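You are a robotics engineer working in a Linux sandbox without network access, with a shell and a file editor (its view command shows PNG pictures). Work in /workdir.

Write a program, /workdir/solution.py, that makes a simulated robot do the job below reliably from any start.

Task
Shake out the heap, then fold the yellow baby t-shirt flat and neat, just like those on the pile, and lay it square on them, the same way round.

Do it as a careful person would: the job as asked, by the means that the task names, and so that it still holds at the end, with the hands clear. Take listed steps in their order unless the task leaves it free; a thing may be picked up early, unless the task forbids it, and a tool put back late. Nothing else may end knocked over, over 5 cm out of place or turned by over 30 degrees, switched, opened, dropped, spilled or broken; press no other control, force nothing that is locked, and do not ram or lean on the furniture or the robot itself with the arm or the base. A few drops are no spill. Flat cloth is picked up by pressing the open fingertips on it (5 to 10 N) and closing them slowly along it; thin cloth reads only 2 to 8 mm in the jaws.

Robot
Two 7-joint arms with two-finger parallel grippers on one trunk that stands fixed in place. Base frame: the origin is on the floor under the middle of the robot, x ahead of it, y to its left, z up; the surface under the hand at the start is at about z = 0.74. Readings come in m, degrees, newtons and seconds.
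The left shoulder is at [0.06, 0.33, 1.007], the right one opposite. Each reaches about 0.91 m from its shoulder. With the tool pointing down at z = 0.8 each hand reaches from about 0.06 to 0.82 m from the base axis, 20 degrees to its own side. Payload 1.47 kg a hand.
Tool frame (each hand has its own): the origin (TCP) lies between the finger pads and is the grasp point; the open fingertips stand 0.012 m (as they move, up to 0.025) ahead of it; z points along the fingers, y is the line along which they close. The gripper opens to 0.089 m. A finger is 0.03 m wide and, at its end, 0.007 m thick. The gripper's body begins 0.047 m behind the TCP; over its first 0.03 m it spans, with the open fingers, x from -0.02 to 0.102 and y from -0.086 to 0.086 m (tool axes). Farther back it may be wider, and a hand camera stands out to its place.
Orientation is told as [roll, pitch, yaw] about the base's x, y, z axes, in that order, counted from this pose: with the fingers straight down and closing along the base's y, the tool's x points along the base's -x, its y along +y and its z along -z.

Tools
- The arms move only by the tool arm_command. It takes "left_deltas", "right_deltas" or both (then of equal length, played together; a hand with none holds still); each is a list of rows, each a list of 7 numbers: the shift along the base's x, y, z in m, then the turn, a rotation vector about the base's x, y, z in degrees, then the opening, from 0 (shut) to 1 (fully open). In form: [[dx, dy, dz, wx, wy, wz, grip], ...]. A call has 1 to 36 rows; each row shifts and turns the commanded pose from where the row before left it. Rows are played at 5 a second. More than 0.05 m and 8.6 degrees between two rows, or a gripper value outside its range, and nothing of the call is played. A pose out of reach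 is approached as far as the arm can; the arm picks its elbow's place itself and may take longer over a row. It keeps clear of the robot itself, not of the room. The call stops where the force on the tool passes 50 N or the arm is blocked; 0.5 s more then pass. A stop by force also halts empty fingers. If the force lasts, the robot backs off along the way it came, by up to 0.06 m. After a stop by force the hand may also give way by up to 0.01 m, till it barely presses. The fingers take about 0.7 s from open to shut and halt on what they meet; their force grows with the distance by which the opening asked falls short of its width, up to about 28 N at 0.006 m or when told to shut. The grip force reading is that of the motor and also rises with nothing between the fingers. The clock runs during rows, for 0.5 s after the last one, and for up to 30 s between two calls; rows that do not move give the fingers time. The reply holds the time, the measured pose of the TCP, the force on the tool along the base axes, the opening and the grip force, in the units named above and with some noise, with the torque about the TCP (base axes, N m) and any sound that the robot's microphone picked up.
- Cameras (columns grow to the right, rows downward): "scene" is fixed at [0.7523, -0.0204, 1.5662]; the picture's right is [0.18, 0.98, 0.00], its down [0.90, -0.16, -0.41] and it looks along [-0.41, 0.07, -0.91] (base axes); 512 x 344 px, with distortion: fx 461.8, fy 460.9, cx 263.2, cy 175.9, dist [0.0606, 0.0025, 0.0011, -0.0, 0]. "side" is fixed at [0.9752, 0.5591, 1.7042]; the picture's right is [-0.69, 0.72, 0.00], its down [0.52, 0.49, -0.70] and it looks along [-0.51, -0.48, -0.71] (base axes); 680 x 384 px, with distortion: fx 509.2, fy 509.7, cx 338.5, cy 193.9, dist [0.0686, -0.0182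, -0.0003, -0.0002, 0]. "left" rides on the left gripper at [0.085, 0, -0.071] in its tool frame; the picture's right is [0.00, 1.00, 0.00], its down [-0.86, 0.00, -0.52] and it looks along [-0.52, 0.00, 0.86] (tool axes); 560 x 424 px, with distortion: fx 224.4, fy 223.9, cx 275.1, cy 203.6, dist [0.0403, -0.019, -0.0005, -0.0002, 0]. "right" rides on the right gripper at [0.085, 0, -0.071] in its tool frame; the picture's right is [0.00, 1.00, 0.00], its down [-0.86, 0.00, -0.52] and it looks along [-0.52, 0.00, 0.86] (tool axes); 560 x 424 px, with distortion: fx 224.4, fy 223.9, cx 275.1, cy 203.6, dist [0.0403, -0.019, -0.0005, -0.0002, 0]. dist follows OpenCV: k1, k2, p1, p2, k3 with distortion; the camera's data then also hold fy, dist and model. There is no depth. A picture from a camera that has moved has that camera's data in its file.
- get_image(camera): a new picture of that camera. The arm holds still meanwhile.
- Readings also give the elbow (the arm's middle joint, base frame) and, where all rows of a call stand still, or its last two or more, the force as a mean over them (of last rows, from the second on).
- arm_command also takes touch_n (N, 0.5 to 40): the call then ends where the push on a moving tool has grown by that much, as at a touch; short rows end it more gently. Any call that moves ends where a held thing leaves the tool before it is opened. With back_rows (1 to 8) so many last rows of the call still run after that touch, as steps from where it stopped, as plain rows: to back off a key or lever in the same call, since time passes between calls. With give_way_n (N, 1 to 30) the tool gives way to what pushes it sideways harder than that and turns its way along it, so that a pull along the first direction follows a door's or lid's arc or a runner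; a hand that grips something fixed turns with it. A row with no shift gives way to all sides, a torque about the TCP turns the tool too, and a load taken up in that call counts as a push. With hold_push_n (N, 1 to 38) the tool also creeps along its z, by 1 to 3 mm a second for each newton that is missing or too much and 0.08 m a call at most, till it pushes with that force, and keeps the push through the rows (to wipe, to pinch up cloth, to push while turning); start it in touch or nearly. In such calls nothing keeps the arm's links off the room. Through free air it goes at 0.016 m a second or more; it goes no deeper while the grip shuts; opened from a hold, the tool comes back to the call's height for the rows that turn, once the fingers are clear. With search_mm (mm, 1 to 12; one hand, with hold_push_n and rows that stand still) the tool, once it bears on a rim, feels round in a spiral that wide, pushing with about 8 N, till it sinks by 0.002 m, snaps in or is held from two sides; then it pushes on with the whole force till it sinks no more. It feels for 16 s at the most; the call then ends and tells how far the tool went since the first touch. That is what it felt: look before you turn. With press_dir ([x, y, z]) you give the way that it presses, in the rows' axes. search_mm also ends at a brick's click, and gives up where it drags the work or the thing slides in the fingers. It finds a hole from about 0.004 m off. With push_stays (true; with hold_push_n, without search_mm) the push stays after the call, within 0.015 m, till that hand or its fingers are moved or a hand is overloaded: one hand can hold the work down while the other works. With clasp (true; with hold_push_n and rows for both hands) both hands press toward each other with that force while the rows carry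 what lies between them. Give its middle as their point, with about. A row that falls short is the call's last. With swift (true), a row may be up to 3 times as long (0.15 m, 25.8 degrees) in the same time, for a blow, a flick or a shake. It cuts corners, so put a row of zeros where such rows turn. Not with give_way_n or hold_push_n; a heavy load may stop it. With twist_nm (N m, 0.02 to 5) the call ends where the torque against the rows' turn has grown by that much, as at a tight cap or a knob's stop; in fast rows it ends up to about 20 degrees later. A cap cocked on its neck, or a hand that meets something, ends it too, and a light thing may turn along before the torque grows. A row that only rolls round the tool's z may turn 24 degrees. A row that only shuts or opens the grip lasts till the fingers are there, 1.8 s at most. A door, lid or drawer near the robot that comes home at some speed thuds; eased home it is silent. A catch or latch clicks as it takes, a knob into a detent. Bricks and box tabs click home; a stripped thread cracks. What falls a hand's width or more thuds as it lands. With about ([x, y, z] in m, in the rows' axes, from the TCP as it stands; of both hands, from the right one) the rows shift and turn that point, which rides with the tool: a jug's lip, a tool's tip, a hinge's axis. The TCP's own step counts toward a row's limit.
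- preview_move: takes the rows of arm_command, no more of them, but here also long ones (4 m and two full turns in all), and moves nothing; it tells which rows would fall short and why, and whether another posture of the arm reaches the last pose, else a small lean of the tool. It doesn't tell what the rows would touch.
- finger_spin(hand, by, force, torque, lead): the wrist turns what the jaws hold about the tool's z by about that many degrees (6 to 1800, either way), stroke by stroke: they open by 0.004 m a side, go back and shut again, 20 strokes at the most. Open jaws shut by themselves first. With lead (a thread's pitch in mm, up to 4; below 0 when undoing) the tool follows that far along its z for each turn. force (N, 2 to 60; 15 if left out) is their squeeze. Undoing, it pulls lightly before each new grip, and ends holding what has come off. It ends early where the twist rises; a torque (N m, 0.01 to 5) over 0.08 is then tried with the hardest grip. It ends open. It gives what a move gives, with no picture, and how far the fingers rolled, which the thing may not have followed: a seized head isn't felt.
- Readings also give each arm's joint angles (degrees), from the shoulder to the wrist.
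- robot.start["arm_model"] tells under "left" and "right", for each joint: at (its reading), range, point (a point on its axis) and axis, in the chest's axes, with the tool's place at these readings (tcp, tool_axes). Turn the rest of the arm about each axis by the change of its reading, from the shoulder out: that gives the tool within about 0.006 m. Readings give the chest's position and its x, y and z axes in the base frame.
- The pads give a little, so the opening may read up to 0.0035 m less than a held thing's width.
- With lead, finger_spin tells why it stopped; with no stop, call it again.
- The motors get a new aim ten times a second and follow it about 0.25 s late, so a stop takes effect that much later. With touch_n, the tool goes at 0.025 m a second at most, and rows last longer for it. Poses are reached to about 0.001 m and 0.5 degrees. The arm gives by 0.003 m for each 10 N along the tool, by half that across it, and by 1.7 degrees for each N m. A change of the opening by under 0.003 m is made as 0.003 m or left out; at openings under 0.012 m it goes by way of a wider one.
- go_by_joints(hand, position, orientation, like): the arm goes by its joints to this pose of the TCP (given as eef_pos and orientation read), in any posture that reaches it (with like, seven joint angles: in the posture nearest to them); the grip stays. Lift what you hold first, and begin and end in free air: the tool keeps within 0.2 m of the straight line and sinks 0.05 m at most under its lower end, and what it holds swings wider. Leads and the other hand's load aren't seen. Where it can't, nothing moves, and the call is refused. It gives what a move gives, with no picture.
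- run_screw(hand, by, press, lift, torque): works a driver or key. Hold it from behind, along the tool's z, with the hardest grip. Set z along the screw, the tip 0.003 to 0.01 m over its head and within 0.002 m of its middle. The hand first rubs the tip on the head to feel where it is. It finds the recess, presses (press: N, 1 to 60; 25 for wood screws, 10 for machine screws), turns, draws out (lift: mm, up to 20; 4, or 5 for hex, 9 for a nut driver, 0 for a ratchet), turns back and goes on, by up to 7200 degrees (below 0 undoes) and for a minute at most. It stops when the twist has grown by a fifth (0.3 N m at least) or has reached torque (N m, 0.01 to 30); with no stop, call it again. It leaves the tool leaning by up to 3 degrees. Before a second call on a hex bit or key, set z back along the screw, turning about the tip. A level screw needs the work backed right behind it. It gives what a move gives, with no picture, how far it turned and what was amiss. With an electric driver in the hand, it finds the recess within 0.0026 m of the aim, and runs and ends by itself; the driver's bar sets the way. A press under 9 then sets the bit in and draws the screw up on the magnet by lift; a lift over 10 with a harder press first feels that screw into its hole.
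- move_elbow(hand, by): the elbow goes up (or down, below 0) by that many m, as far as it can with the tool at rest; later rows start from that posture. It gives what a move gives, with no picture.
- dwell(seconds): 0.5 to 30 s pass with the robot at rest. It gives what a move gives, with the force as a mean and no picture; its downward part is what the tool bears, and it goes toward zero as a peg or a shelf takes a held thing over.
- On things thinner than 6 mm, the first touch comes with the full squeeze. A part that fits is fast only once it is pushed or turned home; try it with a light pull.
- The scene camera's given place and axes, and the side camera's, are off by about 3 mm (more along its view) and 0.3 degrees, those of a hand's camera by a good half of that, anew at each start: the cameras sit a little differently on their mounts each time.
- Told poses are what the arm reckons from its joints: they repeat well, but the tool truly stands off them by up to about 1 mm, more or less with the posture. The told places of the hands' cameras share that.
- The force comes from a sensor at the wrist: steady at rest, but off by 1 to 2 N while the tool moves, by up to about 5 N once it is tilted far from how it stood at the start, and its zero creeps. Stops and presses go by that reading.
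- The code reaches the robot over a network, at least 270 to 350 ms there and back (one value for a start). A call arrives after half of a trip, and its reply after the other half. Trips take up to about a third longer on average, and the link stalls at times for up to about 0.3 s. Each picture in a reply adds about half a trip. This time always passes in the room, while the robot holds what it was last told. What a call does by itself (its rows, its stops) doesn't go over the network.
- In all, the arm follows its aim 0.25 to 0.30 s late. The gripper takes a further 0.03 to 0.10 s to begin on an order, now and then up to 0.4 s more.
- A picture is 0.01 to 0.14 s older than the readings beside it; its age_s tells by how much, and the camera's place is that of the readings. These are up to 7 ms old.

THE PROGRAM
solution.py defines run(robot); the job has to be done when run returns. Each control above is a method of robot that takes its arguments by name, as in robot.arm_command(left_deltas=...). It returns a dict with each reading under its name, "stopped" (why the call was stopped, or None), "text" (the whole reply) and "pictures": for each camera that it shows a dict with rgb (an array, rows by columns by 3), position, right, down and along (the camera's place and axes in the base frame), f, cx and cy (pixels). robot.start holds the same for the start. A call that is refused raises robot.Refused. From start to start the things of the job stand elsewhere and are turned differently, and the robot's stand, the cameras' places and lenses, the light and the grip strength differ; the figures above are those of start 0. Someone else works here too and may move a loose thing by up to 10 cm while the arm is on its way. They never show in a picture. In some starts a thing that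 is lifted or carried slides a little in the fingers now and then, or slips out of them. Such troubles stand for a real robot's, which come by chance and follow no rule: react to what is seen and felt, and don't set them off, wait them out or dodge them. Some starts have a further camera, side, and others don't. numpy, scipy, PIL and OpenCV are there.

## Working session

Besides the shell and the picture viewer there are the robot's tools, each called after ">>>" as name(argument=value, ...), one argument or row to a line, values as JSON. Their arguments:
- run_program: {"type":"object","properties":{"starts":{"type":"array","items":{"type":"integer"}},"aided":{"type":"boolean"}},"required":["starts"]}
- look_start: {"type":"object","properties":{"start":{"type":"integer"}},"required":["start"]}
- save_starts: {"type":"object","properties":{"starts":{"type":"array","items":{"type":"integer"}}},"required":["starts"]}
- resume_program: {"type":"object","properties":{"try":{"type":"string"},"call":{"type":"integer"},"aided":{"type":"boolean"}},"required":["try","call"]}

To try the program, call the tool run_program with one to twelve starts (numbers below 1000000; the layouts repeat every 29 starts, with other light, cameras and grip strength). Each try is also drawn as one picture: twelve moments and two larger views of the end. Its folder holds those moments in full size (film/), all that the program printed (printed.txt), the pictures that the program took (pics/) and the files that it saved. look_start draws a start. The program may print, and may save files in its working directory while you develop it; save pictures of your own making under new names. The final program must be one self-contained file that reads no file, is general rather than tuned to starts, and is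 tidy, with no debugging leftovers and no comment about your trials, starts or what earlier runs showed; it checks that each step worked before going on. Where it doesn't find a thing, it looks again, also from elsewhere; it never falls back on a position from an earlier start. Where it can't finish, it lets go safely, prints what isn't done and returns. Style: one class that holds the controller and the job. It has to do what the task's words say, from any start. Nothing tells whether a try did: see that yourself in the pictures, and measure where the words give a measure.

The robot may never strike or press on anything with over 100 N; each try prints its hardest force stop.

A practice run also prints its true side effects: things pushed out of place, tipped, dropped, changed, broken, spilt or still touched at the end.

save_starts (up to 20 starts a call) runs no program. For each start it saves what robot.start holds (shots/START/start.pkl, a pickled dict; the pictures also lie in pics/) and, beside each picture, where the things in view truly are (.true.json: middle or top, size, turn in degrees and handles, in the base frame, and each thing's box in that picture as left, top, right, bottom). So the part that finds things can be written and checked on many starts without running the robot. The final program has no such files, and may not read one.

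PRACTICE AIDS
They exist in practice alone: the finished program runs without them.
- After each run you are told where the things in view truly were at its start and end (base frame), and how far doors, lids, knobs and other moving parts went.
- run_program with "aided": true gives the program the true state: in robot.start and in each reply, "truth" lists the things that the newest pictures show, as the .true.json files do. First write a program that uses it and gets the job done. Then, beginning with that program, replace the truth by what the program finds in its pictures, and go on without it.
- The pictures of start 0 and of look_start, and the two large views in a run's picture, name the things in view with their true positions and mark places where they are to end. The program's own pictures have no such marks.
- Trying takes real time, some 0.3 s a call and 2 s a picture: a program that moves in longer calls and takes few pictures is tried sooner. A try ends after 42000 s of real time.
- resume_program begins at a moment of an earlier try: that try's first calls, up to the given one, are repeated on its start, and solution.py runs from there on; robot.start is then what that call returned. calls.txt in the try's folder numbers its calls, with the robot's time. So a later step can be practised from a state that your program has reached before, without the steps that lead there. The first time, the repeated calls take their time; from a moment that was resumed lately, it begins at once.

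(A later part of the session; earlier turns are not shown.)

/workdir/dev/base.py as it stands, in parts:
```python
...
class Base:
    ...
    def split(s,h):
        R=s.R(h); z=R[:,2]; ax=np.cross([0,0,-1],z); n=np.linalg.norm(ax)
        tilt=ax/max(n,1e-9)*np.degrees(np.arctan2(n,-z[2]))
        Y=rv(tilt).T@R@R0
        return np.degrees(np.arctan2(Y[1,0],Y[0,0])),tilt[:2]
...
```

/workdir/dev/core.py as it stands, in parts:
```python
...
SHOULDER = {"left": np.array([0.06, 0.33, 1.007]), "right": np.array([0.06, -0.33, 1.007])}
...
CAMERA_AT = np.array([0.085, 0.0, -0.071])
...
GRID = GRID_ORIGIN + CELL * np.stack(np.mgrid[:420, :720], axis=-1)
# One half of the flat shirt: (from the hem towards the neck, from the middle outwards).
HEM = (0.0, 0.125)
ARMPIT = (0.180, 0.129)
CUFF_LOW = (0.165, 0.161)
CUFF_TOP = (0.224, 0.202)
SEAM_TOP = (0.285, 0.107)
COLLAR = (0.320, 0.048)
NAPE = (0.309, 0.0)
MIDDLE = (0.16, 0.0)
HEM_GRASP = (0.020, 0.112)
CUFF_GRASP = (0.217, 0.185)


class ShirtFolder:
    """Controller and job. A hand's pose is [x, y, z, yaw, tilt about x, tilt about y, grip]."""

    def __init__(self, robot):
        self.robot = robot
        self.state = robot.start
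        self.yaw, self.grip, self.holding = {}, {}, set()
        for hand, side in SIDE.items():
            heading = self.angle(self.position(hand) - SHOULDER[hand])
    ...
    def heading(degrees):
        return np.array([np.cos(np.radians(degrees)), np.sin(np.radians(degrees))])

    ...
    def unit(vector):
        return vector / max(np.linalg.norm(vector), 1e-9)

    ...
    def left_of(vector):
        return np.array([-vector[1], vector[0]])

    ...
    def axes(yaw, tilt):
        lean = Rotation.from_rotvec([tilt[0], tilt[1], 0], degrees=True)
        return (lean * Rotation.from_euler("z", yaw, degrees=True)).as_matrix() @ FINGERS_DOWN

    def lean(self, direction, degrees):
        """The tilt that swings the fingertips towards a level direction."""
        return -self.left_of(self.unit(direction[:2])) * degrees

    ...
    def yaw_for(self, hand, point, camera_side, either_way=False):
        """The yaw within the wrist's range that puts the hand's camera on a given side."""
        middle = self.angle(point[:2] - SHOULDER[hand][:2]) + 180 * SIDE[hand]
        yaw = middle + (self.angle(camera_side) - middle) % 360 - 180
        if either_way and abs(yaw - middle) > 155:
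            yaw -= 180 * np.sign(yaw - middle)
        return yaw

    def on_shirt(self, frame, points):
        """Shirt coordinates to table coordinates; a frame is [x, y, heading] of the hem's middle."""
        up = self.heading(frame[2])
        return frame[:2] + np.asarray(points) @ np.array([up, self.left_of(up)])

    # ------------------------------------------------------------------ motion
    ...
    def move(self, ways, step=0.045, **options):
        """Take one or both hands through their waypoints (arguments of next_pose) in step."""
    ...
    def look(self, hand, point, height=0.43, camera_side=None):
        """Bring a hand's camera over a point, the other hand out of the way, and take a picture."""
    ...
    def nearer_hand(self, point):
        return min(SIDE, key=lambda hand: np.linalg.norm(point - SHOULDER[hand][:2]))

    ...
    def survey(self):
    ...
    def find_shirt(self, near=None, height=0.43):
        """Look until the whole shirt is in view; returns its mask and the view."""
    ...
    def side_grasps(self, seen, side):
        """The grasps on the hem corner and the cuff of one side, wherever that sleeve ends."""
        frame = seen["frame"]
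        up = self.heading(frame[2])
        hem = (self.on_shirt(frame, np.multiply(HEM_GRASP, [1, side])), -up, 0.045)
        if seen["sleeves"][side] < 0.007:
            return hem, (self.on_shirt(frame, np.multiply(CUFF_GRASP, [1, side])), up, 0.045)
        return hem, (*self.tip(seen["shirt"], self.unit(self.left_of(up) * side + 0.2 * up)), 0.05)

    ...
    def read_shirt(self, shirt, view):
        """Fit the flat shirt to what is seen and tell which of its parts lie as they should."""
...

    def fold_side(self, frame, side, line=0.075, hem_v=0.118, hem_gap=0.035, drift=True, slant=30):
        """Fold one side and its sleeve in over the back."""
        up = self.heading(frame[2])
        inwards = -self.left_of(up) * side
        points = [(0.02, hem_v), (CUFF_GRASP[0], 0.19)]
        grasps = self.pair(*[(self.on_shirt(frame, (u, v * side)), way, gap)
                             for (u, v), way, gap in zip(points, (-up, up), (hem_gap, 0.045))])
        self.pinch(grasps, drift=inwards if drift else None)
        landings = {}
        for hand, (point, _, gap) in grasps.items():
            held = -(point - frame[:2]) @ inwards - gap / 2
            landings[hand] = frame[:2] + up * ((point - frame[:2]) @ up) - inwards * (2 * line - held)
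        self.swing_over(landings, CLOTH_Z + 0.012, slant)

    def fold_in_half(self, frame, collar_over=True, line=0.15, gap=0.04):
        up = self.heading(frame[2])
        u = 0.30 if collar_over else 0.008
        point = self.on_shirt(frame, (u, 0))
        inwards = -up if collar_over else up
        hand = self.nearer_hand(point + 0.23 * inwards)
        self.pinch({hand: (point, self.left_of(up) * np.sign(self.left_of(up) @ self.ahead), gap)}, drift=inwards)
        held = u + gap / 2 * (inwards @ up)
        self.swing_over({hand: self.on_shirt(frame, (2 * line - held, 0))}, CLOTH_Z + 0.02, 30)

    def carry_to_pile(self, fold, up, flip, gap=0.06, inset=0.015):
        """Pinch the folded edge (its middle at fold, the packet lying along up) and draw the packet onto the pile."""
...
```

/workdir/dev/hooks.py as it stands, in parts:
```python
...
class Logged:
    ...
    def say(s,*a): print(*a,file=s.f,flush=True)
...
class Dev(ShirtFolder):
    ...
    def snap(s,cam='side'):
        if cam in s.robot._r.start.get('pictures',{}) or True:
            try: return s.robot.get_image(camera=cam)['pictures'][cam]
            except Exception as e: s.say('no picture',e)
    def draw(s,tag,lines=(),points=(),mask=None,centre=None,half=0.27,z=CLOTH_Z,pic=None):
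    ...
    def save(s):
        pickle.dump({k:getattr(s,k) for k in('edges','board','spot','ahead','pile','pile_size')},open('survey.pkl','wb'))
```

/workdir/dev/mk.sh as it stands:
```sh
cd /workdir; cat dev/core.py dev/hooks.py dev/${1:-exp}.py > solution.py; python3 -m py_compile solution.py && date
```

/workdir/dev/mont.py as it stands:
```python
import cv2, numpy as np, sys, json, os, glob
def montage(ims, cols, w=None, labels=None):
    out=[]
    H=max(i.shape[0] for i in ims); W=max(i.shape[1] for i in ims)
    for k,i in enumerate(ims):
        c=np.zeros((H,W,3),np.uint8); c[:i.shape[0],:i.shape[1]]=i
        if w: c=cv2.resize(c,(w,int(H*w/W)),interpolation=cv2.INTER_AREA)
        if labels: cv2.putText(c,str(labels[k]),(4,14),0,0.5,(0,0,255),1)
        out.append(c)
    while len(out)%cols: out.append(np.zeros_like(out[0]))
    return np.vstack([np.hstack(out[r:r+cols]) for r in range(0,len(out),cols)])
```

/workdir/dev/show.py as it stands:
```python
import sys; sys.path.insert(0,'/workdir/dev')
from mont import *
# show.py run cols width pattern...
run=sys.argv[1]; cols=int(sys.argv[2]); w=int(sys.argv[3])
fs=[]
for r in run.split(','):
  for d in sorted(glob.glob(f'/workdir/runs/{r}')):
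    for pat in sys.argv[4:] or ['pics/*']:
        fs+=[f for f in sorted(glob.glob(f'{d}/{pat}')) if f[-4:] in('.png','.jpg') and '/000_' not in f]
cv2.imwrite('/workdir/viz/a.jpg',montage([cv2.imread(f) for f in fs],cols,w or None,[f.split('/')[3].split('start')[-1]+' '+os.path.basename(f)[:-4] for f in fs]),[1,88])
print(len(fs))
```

>>> run_program(
  starts=[0,1,2,3,5,9,10,11,12,13,19,22],
  aided=true,
)

```text
start 0: the program ran to its end; ended at 284 s after 94 calls; force stops 0; side effects: none; picture: runs/009_start0/film.png
truly, at the start (base frame, m): yellow baby t-shirt middle [0.56, 0.079, 0.771], its own corners (two of the hem, then the upper outer ends) [[0.609, 0.112, 0.742], [0.566, 0.102, 0.742], [0.474, 0.12, 0.744], [0.593, -0.021, 0.741]], the middle of its top edge [0.482, 0.028, 0.75], 25% lying open; folded baby t-shirt middle [0.553, -0.278, 0.779], turned -87.0 degrees; folded baby t-shirt middle [0.561, -0.276, 0.759], turned -89.0 degrees; display board middle [0.559, -0.273, 0.744], turned -88.0 degrees
truly, at the end (base frame, m): yellow baby t-shirt middle [0.495, 0.026, 0.749], its own corners (two of the hem, then the upper outer ends) [[0.434, 0.185, 0.754], [0.655, 0.137, 0.753], [0.591, 0.011, 0.745], [0.326, -0.038, 0.742]], the middle of its top edge [0.482, 0.042, 0.743], 58% lying open; folded baby t-shirt middle [0.552, -0.277, 0.779], turned -86.0 degrees; folded baby t-shirt middle [0.559, -0.275, 0.759], turned -89.0 degrees; display board middle [0.557, -0.272, 0.744], turned -87.0 degrees
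ERR the shirt could not be laid flat

start 1: the program ran to its end; ended at 234 s after 83 calls; force stops 0; side effects: none; picture: runs/009_start1/film.png
truly, at the start (base frame, m): yellow baby t-shirt middle [0.432, 0.086, 0.762], its own corners (two of the hem, then the upper outer ends) [[0.406, 0.038, 0.742], [0.374, 0.097, 0.742], [0.401, 0.133, 0.741], [0.501, 0.01, 0.741]], the middle of its top edge [0.423, 0.115, 0.77], 28% lying open; folded baby t-shirt middle [0.419, -0.295, 0.779], turned -72.0 degrees; folded baby t-shirt middle [0.426, -0.283, 0.759], turned -74.0 degrees; display board middle [0.423, -0.289, 0.744], turned -73.0 degrees
truly, at the end (base frame, m): yellow baby t-shirt middle [0.481, 0.012, 0.745], its own corners (two of the hem, then the upper outer ends) [[0.374, 0.191, 0.742], [0.621, 0.172, 0.749], [0.669, -0.093, 0.75], [0.3, -0.008, 0.741]], the middle of its top edge [0.459, -0.139, 0.742], 91% lying open; folded baby t-shirt middle [0.419, -0.295, 0.779], turned -72.0 degrees; folded baby t-shirt middle [0.426, -0.283, 0.759], turned -74.0 degrees; display board middle [0.423, -0.289, 0.744], turned -73.0 degrees
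ERR the shirt could not be laid flat

start 2: the program ran to its end; ended at 236 s after 90 calls; force stops 0; side effects: none; picture: runs/009_start2/film.png
truly, at the start (base frame, m): yellow baby t-shirt middle [0.556, 0.06, 0.762], its own corners (two of the hem, then the upper outer ends) [[0.587, 0.105, 0.742], [0.612, 0.042, 0.742], [0.58, 0.01, 0.741], [0.497, 0.145, 0.741]], the middle of its top edge [0.56, 0.031, 0.77], 28% lying open; folded baby t-shirt middle [0.459, -0.311, 0.779], turned -121.0 degrees; folded baby t-shirt middle [0.466, -0.315, 0.759], turned -123.0 degrees; display board middle [0.466, -0.309, 0.744], turned -122.0 degrees
truly, at the end (base frame, m): yellow baby t-shirt middle [0.594, 0.128, 0.766], its own corners (two of the hem, then the upper outer ends) [[0.522, 0.168, 0.742], [0.589, 0.189, 0.742], [0.67, 0.107, 0.749], [0.542, 0.054, 0.743]], the middle of its top edge [0.613, 0.071, 0.744], 23% lying open
Letting go: the left hand holds no cloth
ERR the shirt could not be laid flat

start 3: the program ran to its end; ended at 220 s after 85 calls; force stops 0; side effects: none; picture: runs/009_start3/film.png
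truly, at the start (base frame, m): yellow baby t-shirt middle [0.456, 0.084, 0.771], its own corners (two of the hem, then the upper outer ends) [[0.506, 0.116, 0.742], [0.462, 0.107, 0.742], [0.371, 0.125, 0.744], [0.489, -0.017, 0.741]], the middle of its top edge [0.378, 0.033, 0.75], 25% lying open; folded baby t-shirt middle [0.465, -0.294, 0.779], turned -64.0 degrees; folded baby t-shirt middle [0.471, -0.281, 0.759], turned -67.0 degrees; display board middle [0.468, -0.287, 0.744], turned -65.0 degrees
truly, at the end (base frame, m): yellow baby t-shirt middle [0.569, 0.029, 0.745], its own corners (two of the hem, then the upper outer ends) [[0.418, 0.164, 0.745], [0.638, 0.22, 0.754], [0.718, 0.021, 0.772], [0.392, -0.089, 0.747]], the middle of its top edge [0.603, -0.123, 0.742], 91% lying open; folded baby t-shirt middle [0.471, -0.281, 0.759], turned -67.0 degrees; folded baby t-shirt middle [0.465, -0.294, 0.779], turned -64.0 degrees; display board middle [0.468, -0.287, 0.744], turned -65.0 degrees
ERR the shirt could not be laid flat

start 5: the program ran to its end; ended at 270 s after 102 calls; force stops 0; side effects: none; picture: runs/009_start5/film.png
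truly, at the start (base frame, m): yellow baby t-shirt middle [0.558, 0.021, 0.762], its own corners (two of the hem, then the upper outer ends) [[0.531, -0.027, 0.742], [0.501, 0.033, 0.742], [0.529, 0.068, 0.741], [0.625, -0.057, 0.741]], the middle of its top edge [0.551, 0.05, 0.77], 28% lying open; folded baby t-shirt middle [0.508, -0.434, 0.779], turned -87.0 degrees; folded baby t-shirt middle [0.517, -0.43, 0.759], turned -90.0 degrees; display board middle [0.513, -0.429, 0.744], turned -88.0 degrees
truly, at the end (base frame, m): yellow baby t-shirt middle [0.459, 0.001, 0.748], its own corners (two of the hem, then the upper outer ends) [[0.564, -0.073, 0.763], [0.394, -0.206, 0.75], [0.556, -0.067, 0.741], [0.479, 0.156, 0.742]], the middle of its top edge [0.488, 0.122, 0.742], 49% lying open; folded baby t-shirt middle [0.508, -0.434, 0.779], turned -87.0 degrees; folded baby t-shirt middle [0.517, -0.43, 0.759], turned -90.0 degrees; display board middle [0.513, -0.429, 0.744], turned -88.0 degrees
ERR the shirt could not be laid flat

start 9: the program ran to its end; ended at 235 s after 85 calls; force stops 0; side effects: none; picture: runs/009_start9/film.png
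truly, at the start (base frame, m): yellow baby t-shirt middle [0.559, 0.063, 0.762], its own corners (two of the hem, then the upper outer ends) [[0.536, 0.014, 0.742], [0.501, 0.072, 0.742], [0.527, 0.109, 0.741], [0.632, -0.01, 0.741]], the middle of its top edge [0.55, 0.092, 0.77], 28% lying open; folded baby t-shirt middle [0.553, -0.352, 0.779], turned -57.0 degrees; folded baby t-shirt middle [0.557, -0.341, 0.759], turned -59.0 degrees; display board middle [0.555, -0.345, 0.744], turned -58.0 degrees
truly, at the end (base frame, m): yellow baby t-shirt middle [0.521, -0.018, 0.745], its own corners (two of the hem, then the upper outer ends) [[0.402, 0.153, 0.744], [0.644, 0.151, 0.746], [0.717, -0.102, 0.749], [0.336, -0.067, 0.741]], the middle of its top edge [0.514, -0.171, 0.742], 92% lying open; folded baby t-shirt middle [0.557, -0.341, 0.759], turned -59.0 degrees; folded baby t-shirt middle [0.553, -0.352, 0.779], turned -57.0 degrees; display board middle [0.555, -0.345, 0.744], turned -58.0 degrees
ERR the shirt could not be laid flat

start 10: the program ran to its end; ended at 285 s after 100 calls; force stops 0; side effects: none; picture: runs/009_start10/film.png
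truly, at the start (base frame, m): yellow baby t-shirt middle [0.568, 0.048, 0.762], its own corners (two of the hem, then the upper outer ends) [[0.591, 0.097, 0.742], [0.626, 0.04, 0.742], [0.601, 0.003, 0.741], [0.495, 0.12, 0.741]], the middle of its top edge [0.578, 0.02, 0.77], 28% lying open; folded baby t-shirt middle [0.609, -0.361, 0.779], turned -107.0 degrees; folded baby t-shirt middle [0.618, -0.365, 0.759], turned -109.0 degrees; display board middle [0.616, -0.358, 0.744], turned -108.0 degrees
truly, at the end (base frame, m): yellow baby t-shirt middle [0.486, 0.029, 0.749], its own corners (two of the hem, then the upper outer ends) [[0.41, 0.154, 0.744], [0.533, 0.09, 0.756], [0.459, -0.178, 0.759], [0.627, 0.146, 0.748]], the middle of its top edge [0.578, -0.065, 0.742], 58% lying open; folded baby t-shirt middle [0.609, -0.361, 0.779], turned -107.0 degrees; folded baby t-shirt middle [0.618, -0.365, 0.759], turned -109.0 degrees; display board middle [0.616, -0.358, 0.744], turned -108.0 degrees
ERR the shirt could not be laid flat

start 11: the program ran to its end; ended at 303 s after 108 calls; force stops 0; side effects: none; picture: runs/009_start11/film.png
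truly, at the start (base frame, m): yellow baby t-shirt middle [0.533, 0.302, 0.771], its own corners (two of the hem, then the upper outer ends) [[0.582, 0.336, 0.742], [0.539, 0.325, 0.742], [0.447, 0.34, 0.744], [0.57, 0.203, 0.741]], the middle of its top edge [0.458, 0.248, 0.75], 25% lying open; folded baby t-shirt middle [0.523, -0.131, 0.779], turned -84.0 degrees; folded baby t-shirt middle [0.531, -0.129, 0.759], turned -87.0 degrees; display board middle [0.528, -0.126, 0.744], turned -86.0 degrees
truly, at the end (base frame, m): yellow baby t-shirt middle [0.454, 0.217, 0.747], its own corners (two of the hem, then the upper outer ends) [[0.382, 0.405, 0.749], [0.525, 0.241, 0.749], [0.426, 0.006, 0.755], [0.599, 0.324, 0.748]], the middle of its top edge [0.524, 0.122, 0.742], 56% lying open; folded baby t-shirt middle [0.523, -0.131, 0.779], turned -84.0 degrees; folded baby t-shirt middle [0.531, -0.129, 0.759], turned -87.0 degrees; display board middle [0.528, -0.126, 0.744], turned -86.0 degrees
Letting go: no second sleeve shows
ERR the shirt could not be laid flat

start 12: the program ran to its end; ended at 278 s after 100 calls; force stops 0; side effects: none; picture: runs/009_start12/film.png
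truly, at the start (base frame, m): yellow baby t-shirt middle [0.512, -0.094, 0.762], its own corners (two of the hem, then the upper outer ends) [[0.536, -0.045, 0.742], [0.57, -0.103, 0.742], [0.545, -0.14, 0.741], [0.44, -0.021, 0.741]], the middle of its top edge [0.522, -0.123, 0.77], 28% lying open; folded baby t-shirt middle [0.486, -0.477, 0.779], turned -97.0 degrees; folded baby t-shirt middle [0.495, -0.482, 0.759], turned -100.0 degrees; display board middle [0.492, -0.473, 0.744], turned -98.0 degrees
truly, at the end (base frame, m): yellow baby t-shirt middle [0.445, -0.17, 0.748], its own corners (two of the hem, then the upper outer ends) [[0.553, -0.145, 0.764], [0.451, -0.31, 0.744], [0.56, -0.298, 0.747], [0.376, 0.041, 0.753]], the middle of its top edge [0.511, -0.092, 0.742], 52% lying open; folded baby t-shirt middle [0.486, -0.477, 0.779], turned -97.0 degrees; folded baby t-shirt middle [0.495, -0.482, 0.759], turned -100.0 degrees; display board middle [0.492, -0.473, 0.744], turned -98.0 degrees
ERR the shirt could not be laid flat

start 13: the program ran to its end; ended at 329 s after 113 calls; force stops 0; side effects: none; picture: runs/009_start13/film.png
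truly, at the start (base frame, m): yellow baby t-shirt middle [0.587, 0.014, 0.762], its own corners (two of the hem, then the upper outer ends) [[0.559, -0.032, 0.742], [0.531, 0.028, 0.742], [0.56, 0.063, 0.741], [0.651, -0.066, 0.741]], the middle of its top edge [0.581, 0.043, 0.77], 28% lying open; folded baby t-shirt middle [0.535, -0.335, 0.779], turned -83.0 degrees; folded baby t-shirt middle [0.545, -0.326, 0.759], turned -86.0 degrees; display board middle [0.54, -0.33, 0.744], turned -84.0 degrees
truly, at the end (base frame, m): yellow baby t-shirt middle [0.463, 0.012, 0.759], its own corners (two of the hem, then the upper outer ends) [[0.443, -0.15, 0.744], [0.431, -0.044, 0.77], [0.437, 0.086, 0.759], [0.477, -0.126, 0.741]], the middle of its top edge [0.434, 0.072, 0.742], 28% lying open; folded baby t-shirt middle [0.535, -0.335, 0.779], turned -83.0 degrees; folded baby t-shirt middle [0.545, -0.326, 0.759], turned -86.0 degrees; display board middle [0.54, -0.33, 0.744], turned -84.0 degrees
ERR the shirt could not be laid flat

start 19: the program ran to its end; ended at 212 s after 83 calls; force stops 0; side effects: none; picture: runs/009_start19/film.png
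truly, at the start (base frame, m): yellow baby t-shirt middle [0.566, 0.098, 0.762], its own corners (two of the hem, then the upper outer ends) [[0.543, 0.049, 0.742], [0.508, 0.106, 0.742], [0.533, 0.144, 0.741], [0.639, 0.026, 0.741]], the middle of its top edge [0.556, 0.127, 0.77], 28% lying open; folded baby t-shirt middle [0.558, -0.238, 0.779], turned -82.0 degrees; folded baby t-shirt middle [0.566, -0.232, 0.759], turned -85.0 degrees; display board middle [0.562, -0.232, 0.744], turned -83.0 degrees
truly, at the end (base frame, m): yellow baby t-shirt middle [0.537, 0.043, 0.745], its own corners (two of the hem, then the upper outer ends) [[0.409, 0.211, 0.749], [0.634, 0.218, 0.742], [0.739, -0.029, 0.747], [0.363, -0.004, 0.741]], the middle of its top edge [0.54, -0.111, 0.742], 91% lying open; folded baby t-shirt middle [0.548, -0.231, 0.779], turned -79.0 degrees; folded baby t-shirt middle [0.557, -0.223, 0.759], turned -82.0 degrees; display board middle [0.552, -0.225, 0.744], turned -81.0 degrees
ERR the shirt could not be laid flat

start 22: the program ran to its end; ended at 222 s after 83 calls; force stops 0; side effects: none; picture: runs/009_start22/film.png
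truly, at the start (base frame, m): yellow baby t-shirt middle [0.412, 0.217, 0.771], its own corners (two of the hem, then the upper outer ends) [[0.464, 0.247, 0.742], [0.42, 0.239, 0.742], [0.329, 0.262, 0.744], [0.441, 0.115, 0.741]], the middle of its top edge [0.333, 0.169, 0.75], 25% lying open; folded baby t-shirt middle [0.388, -0.26, 0.779], turned -59.0 degrees; folded baby t-shirt middle [0.392, -0.251, 0.759], turned -62.0 degrees; display board middle [0.39, -0.253, 0.744], turned -60.0 degrees
truly, at the end (base frame, m): yellow baby t-shirt middle [0.474, 0.081, 0.746], its own corners (two of the hem, then the upper outer ends) [[0.359, 0.263, 0.742], [0.614, 0.241, 0.752], [0.659, -0.031, 0.746], [0.32, 0.087, 0.746]], the middle of its top edge [0.456, -0.049, 0.741], 86% lying open; folded baby t-shirt middle [0.392, -0.251, 0.759], turned -62.0 degrees; folded baby t-shirt middle [0.388, -0.26, 0.779], turned -59.0 degrees; display board middle [0.39, -0.253, 0.744], turned -60.0 degrees
ERR the shirt could not be laid flat
```

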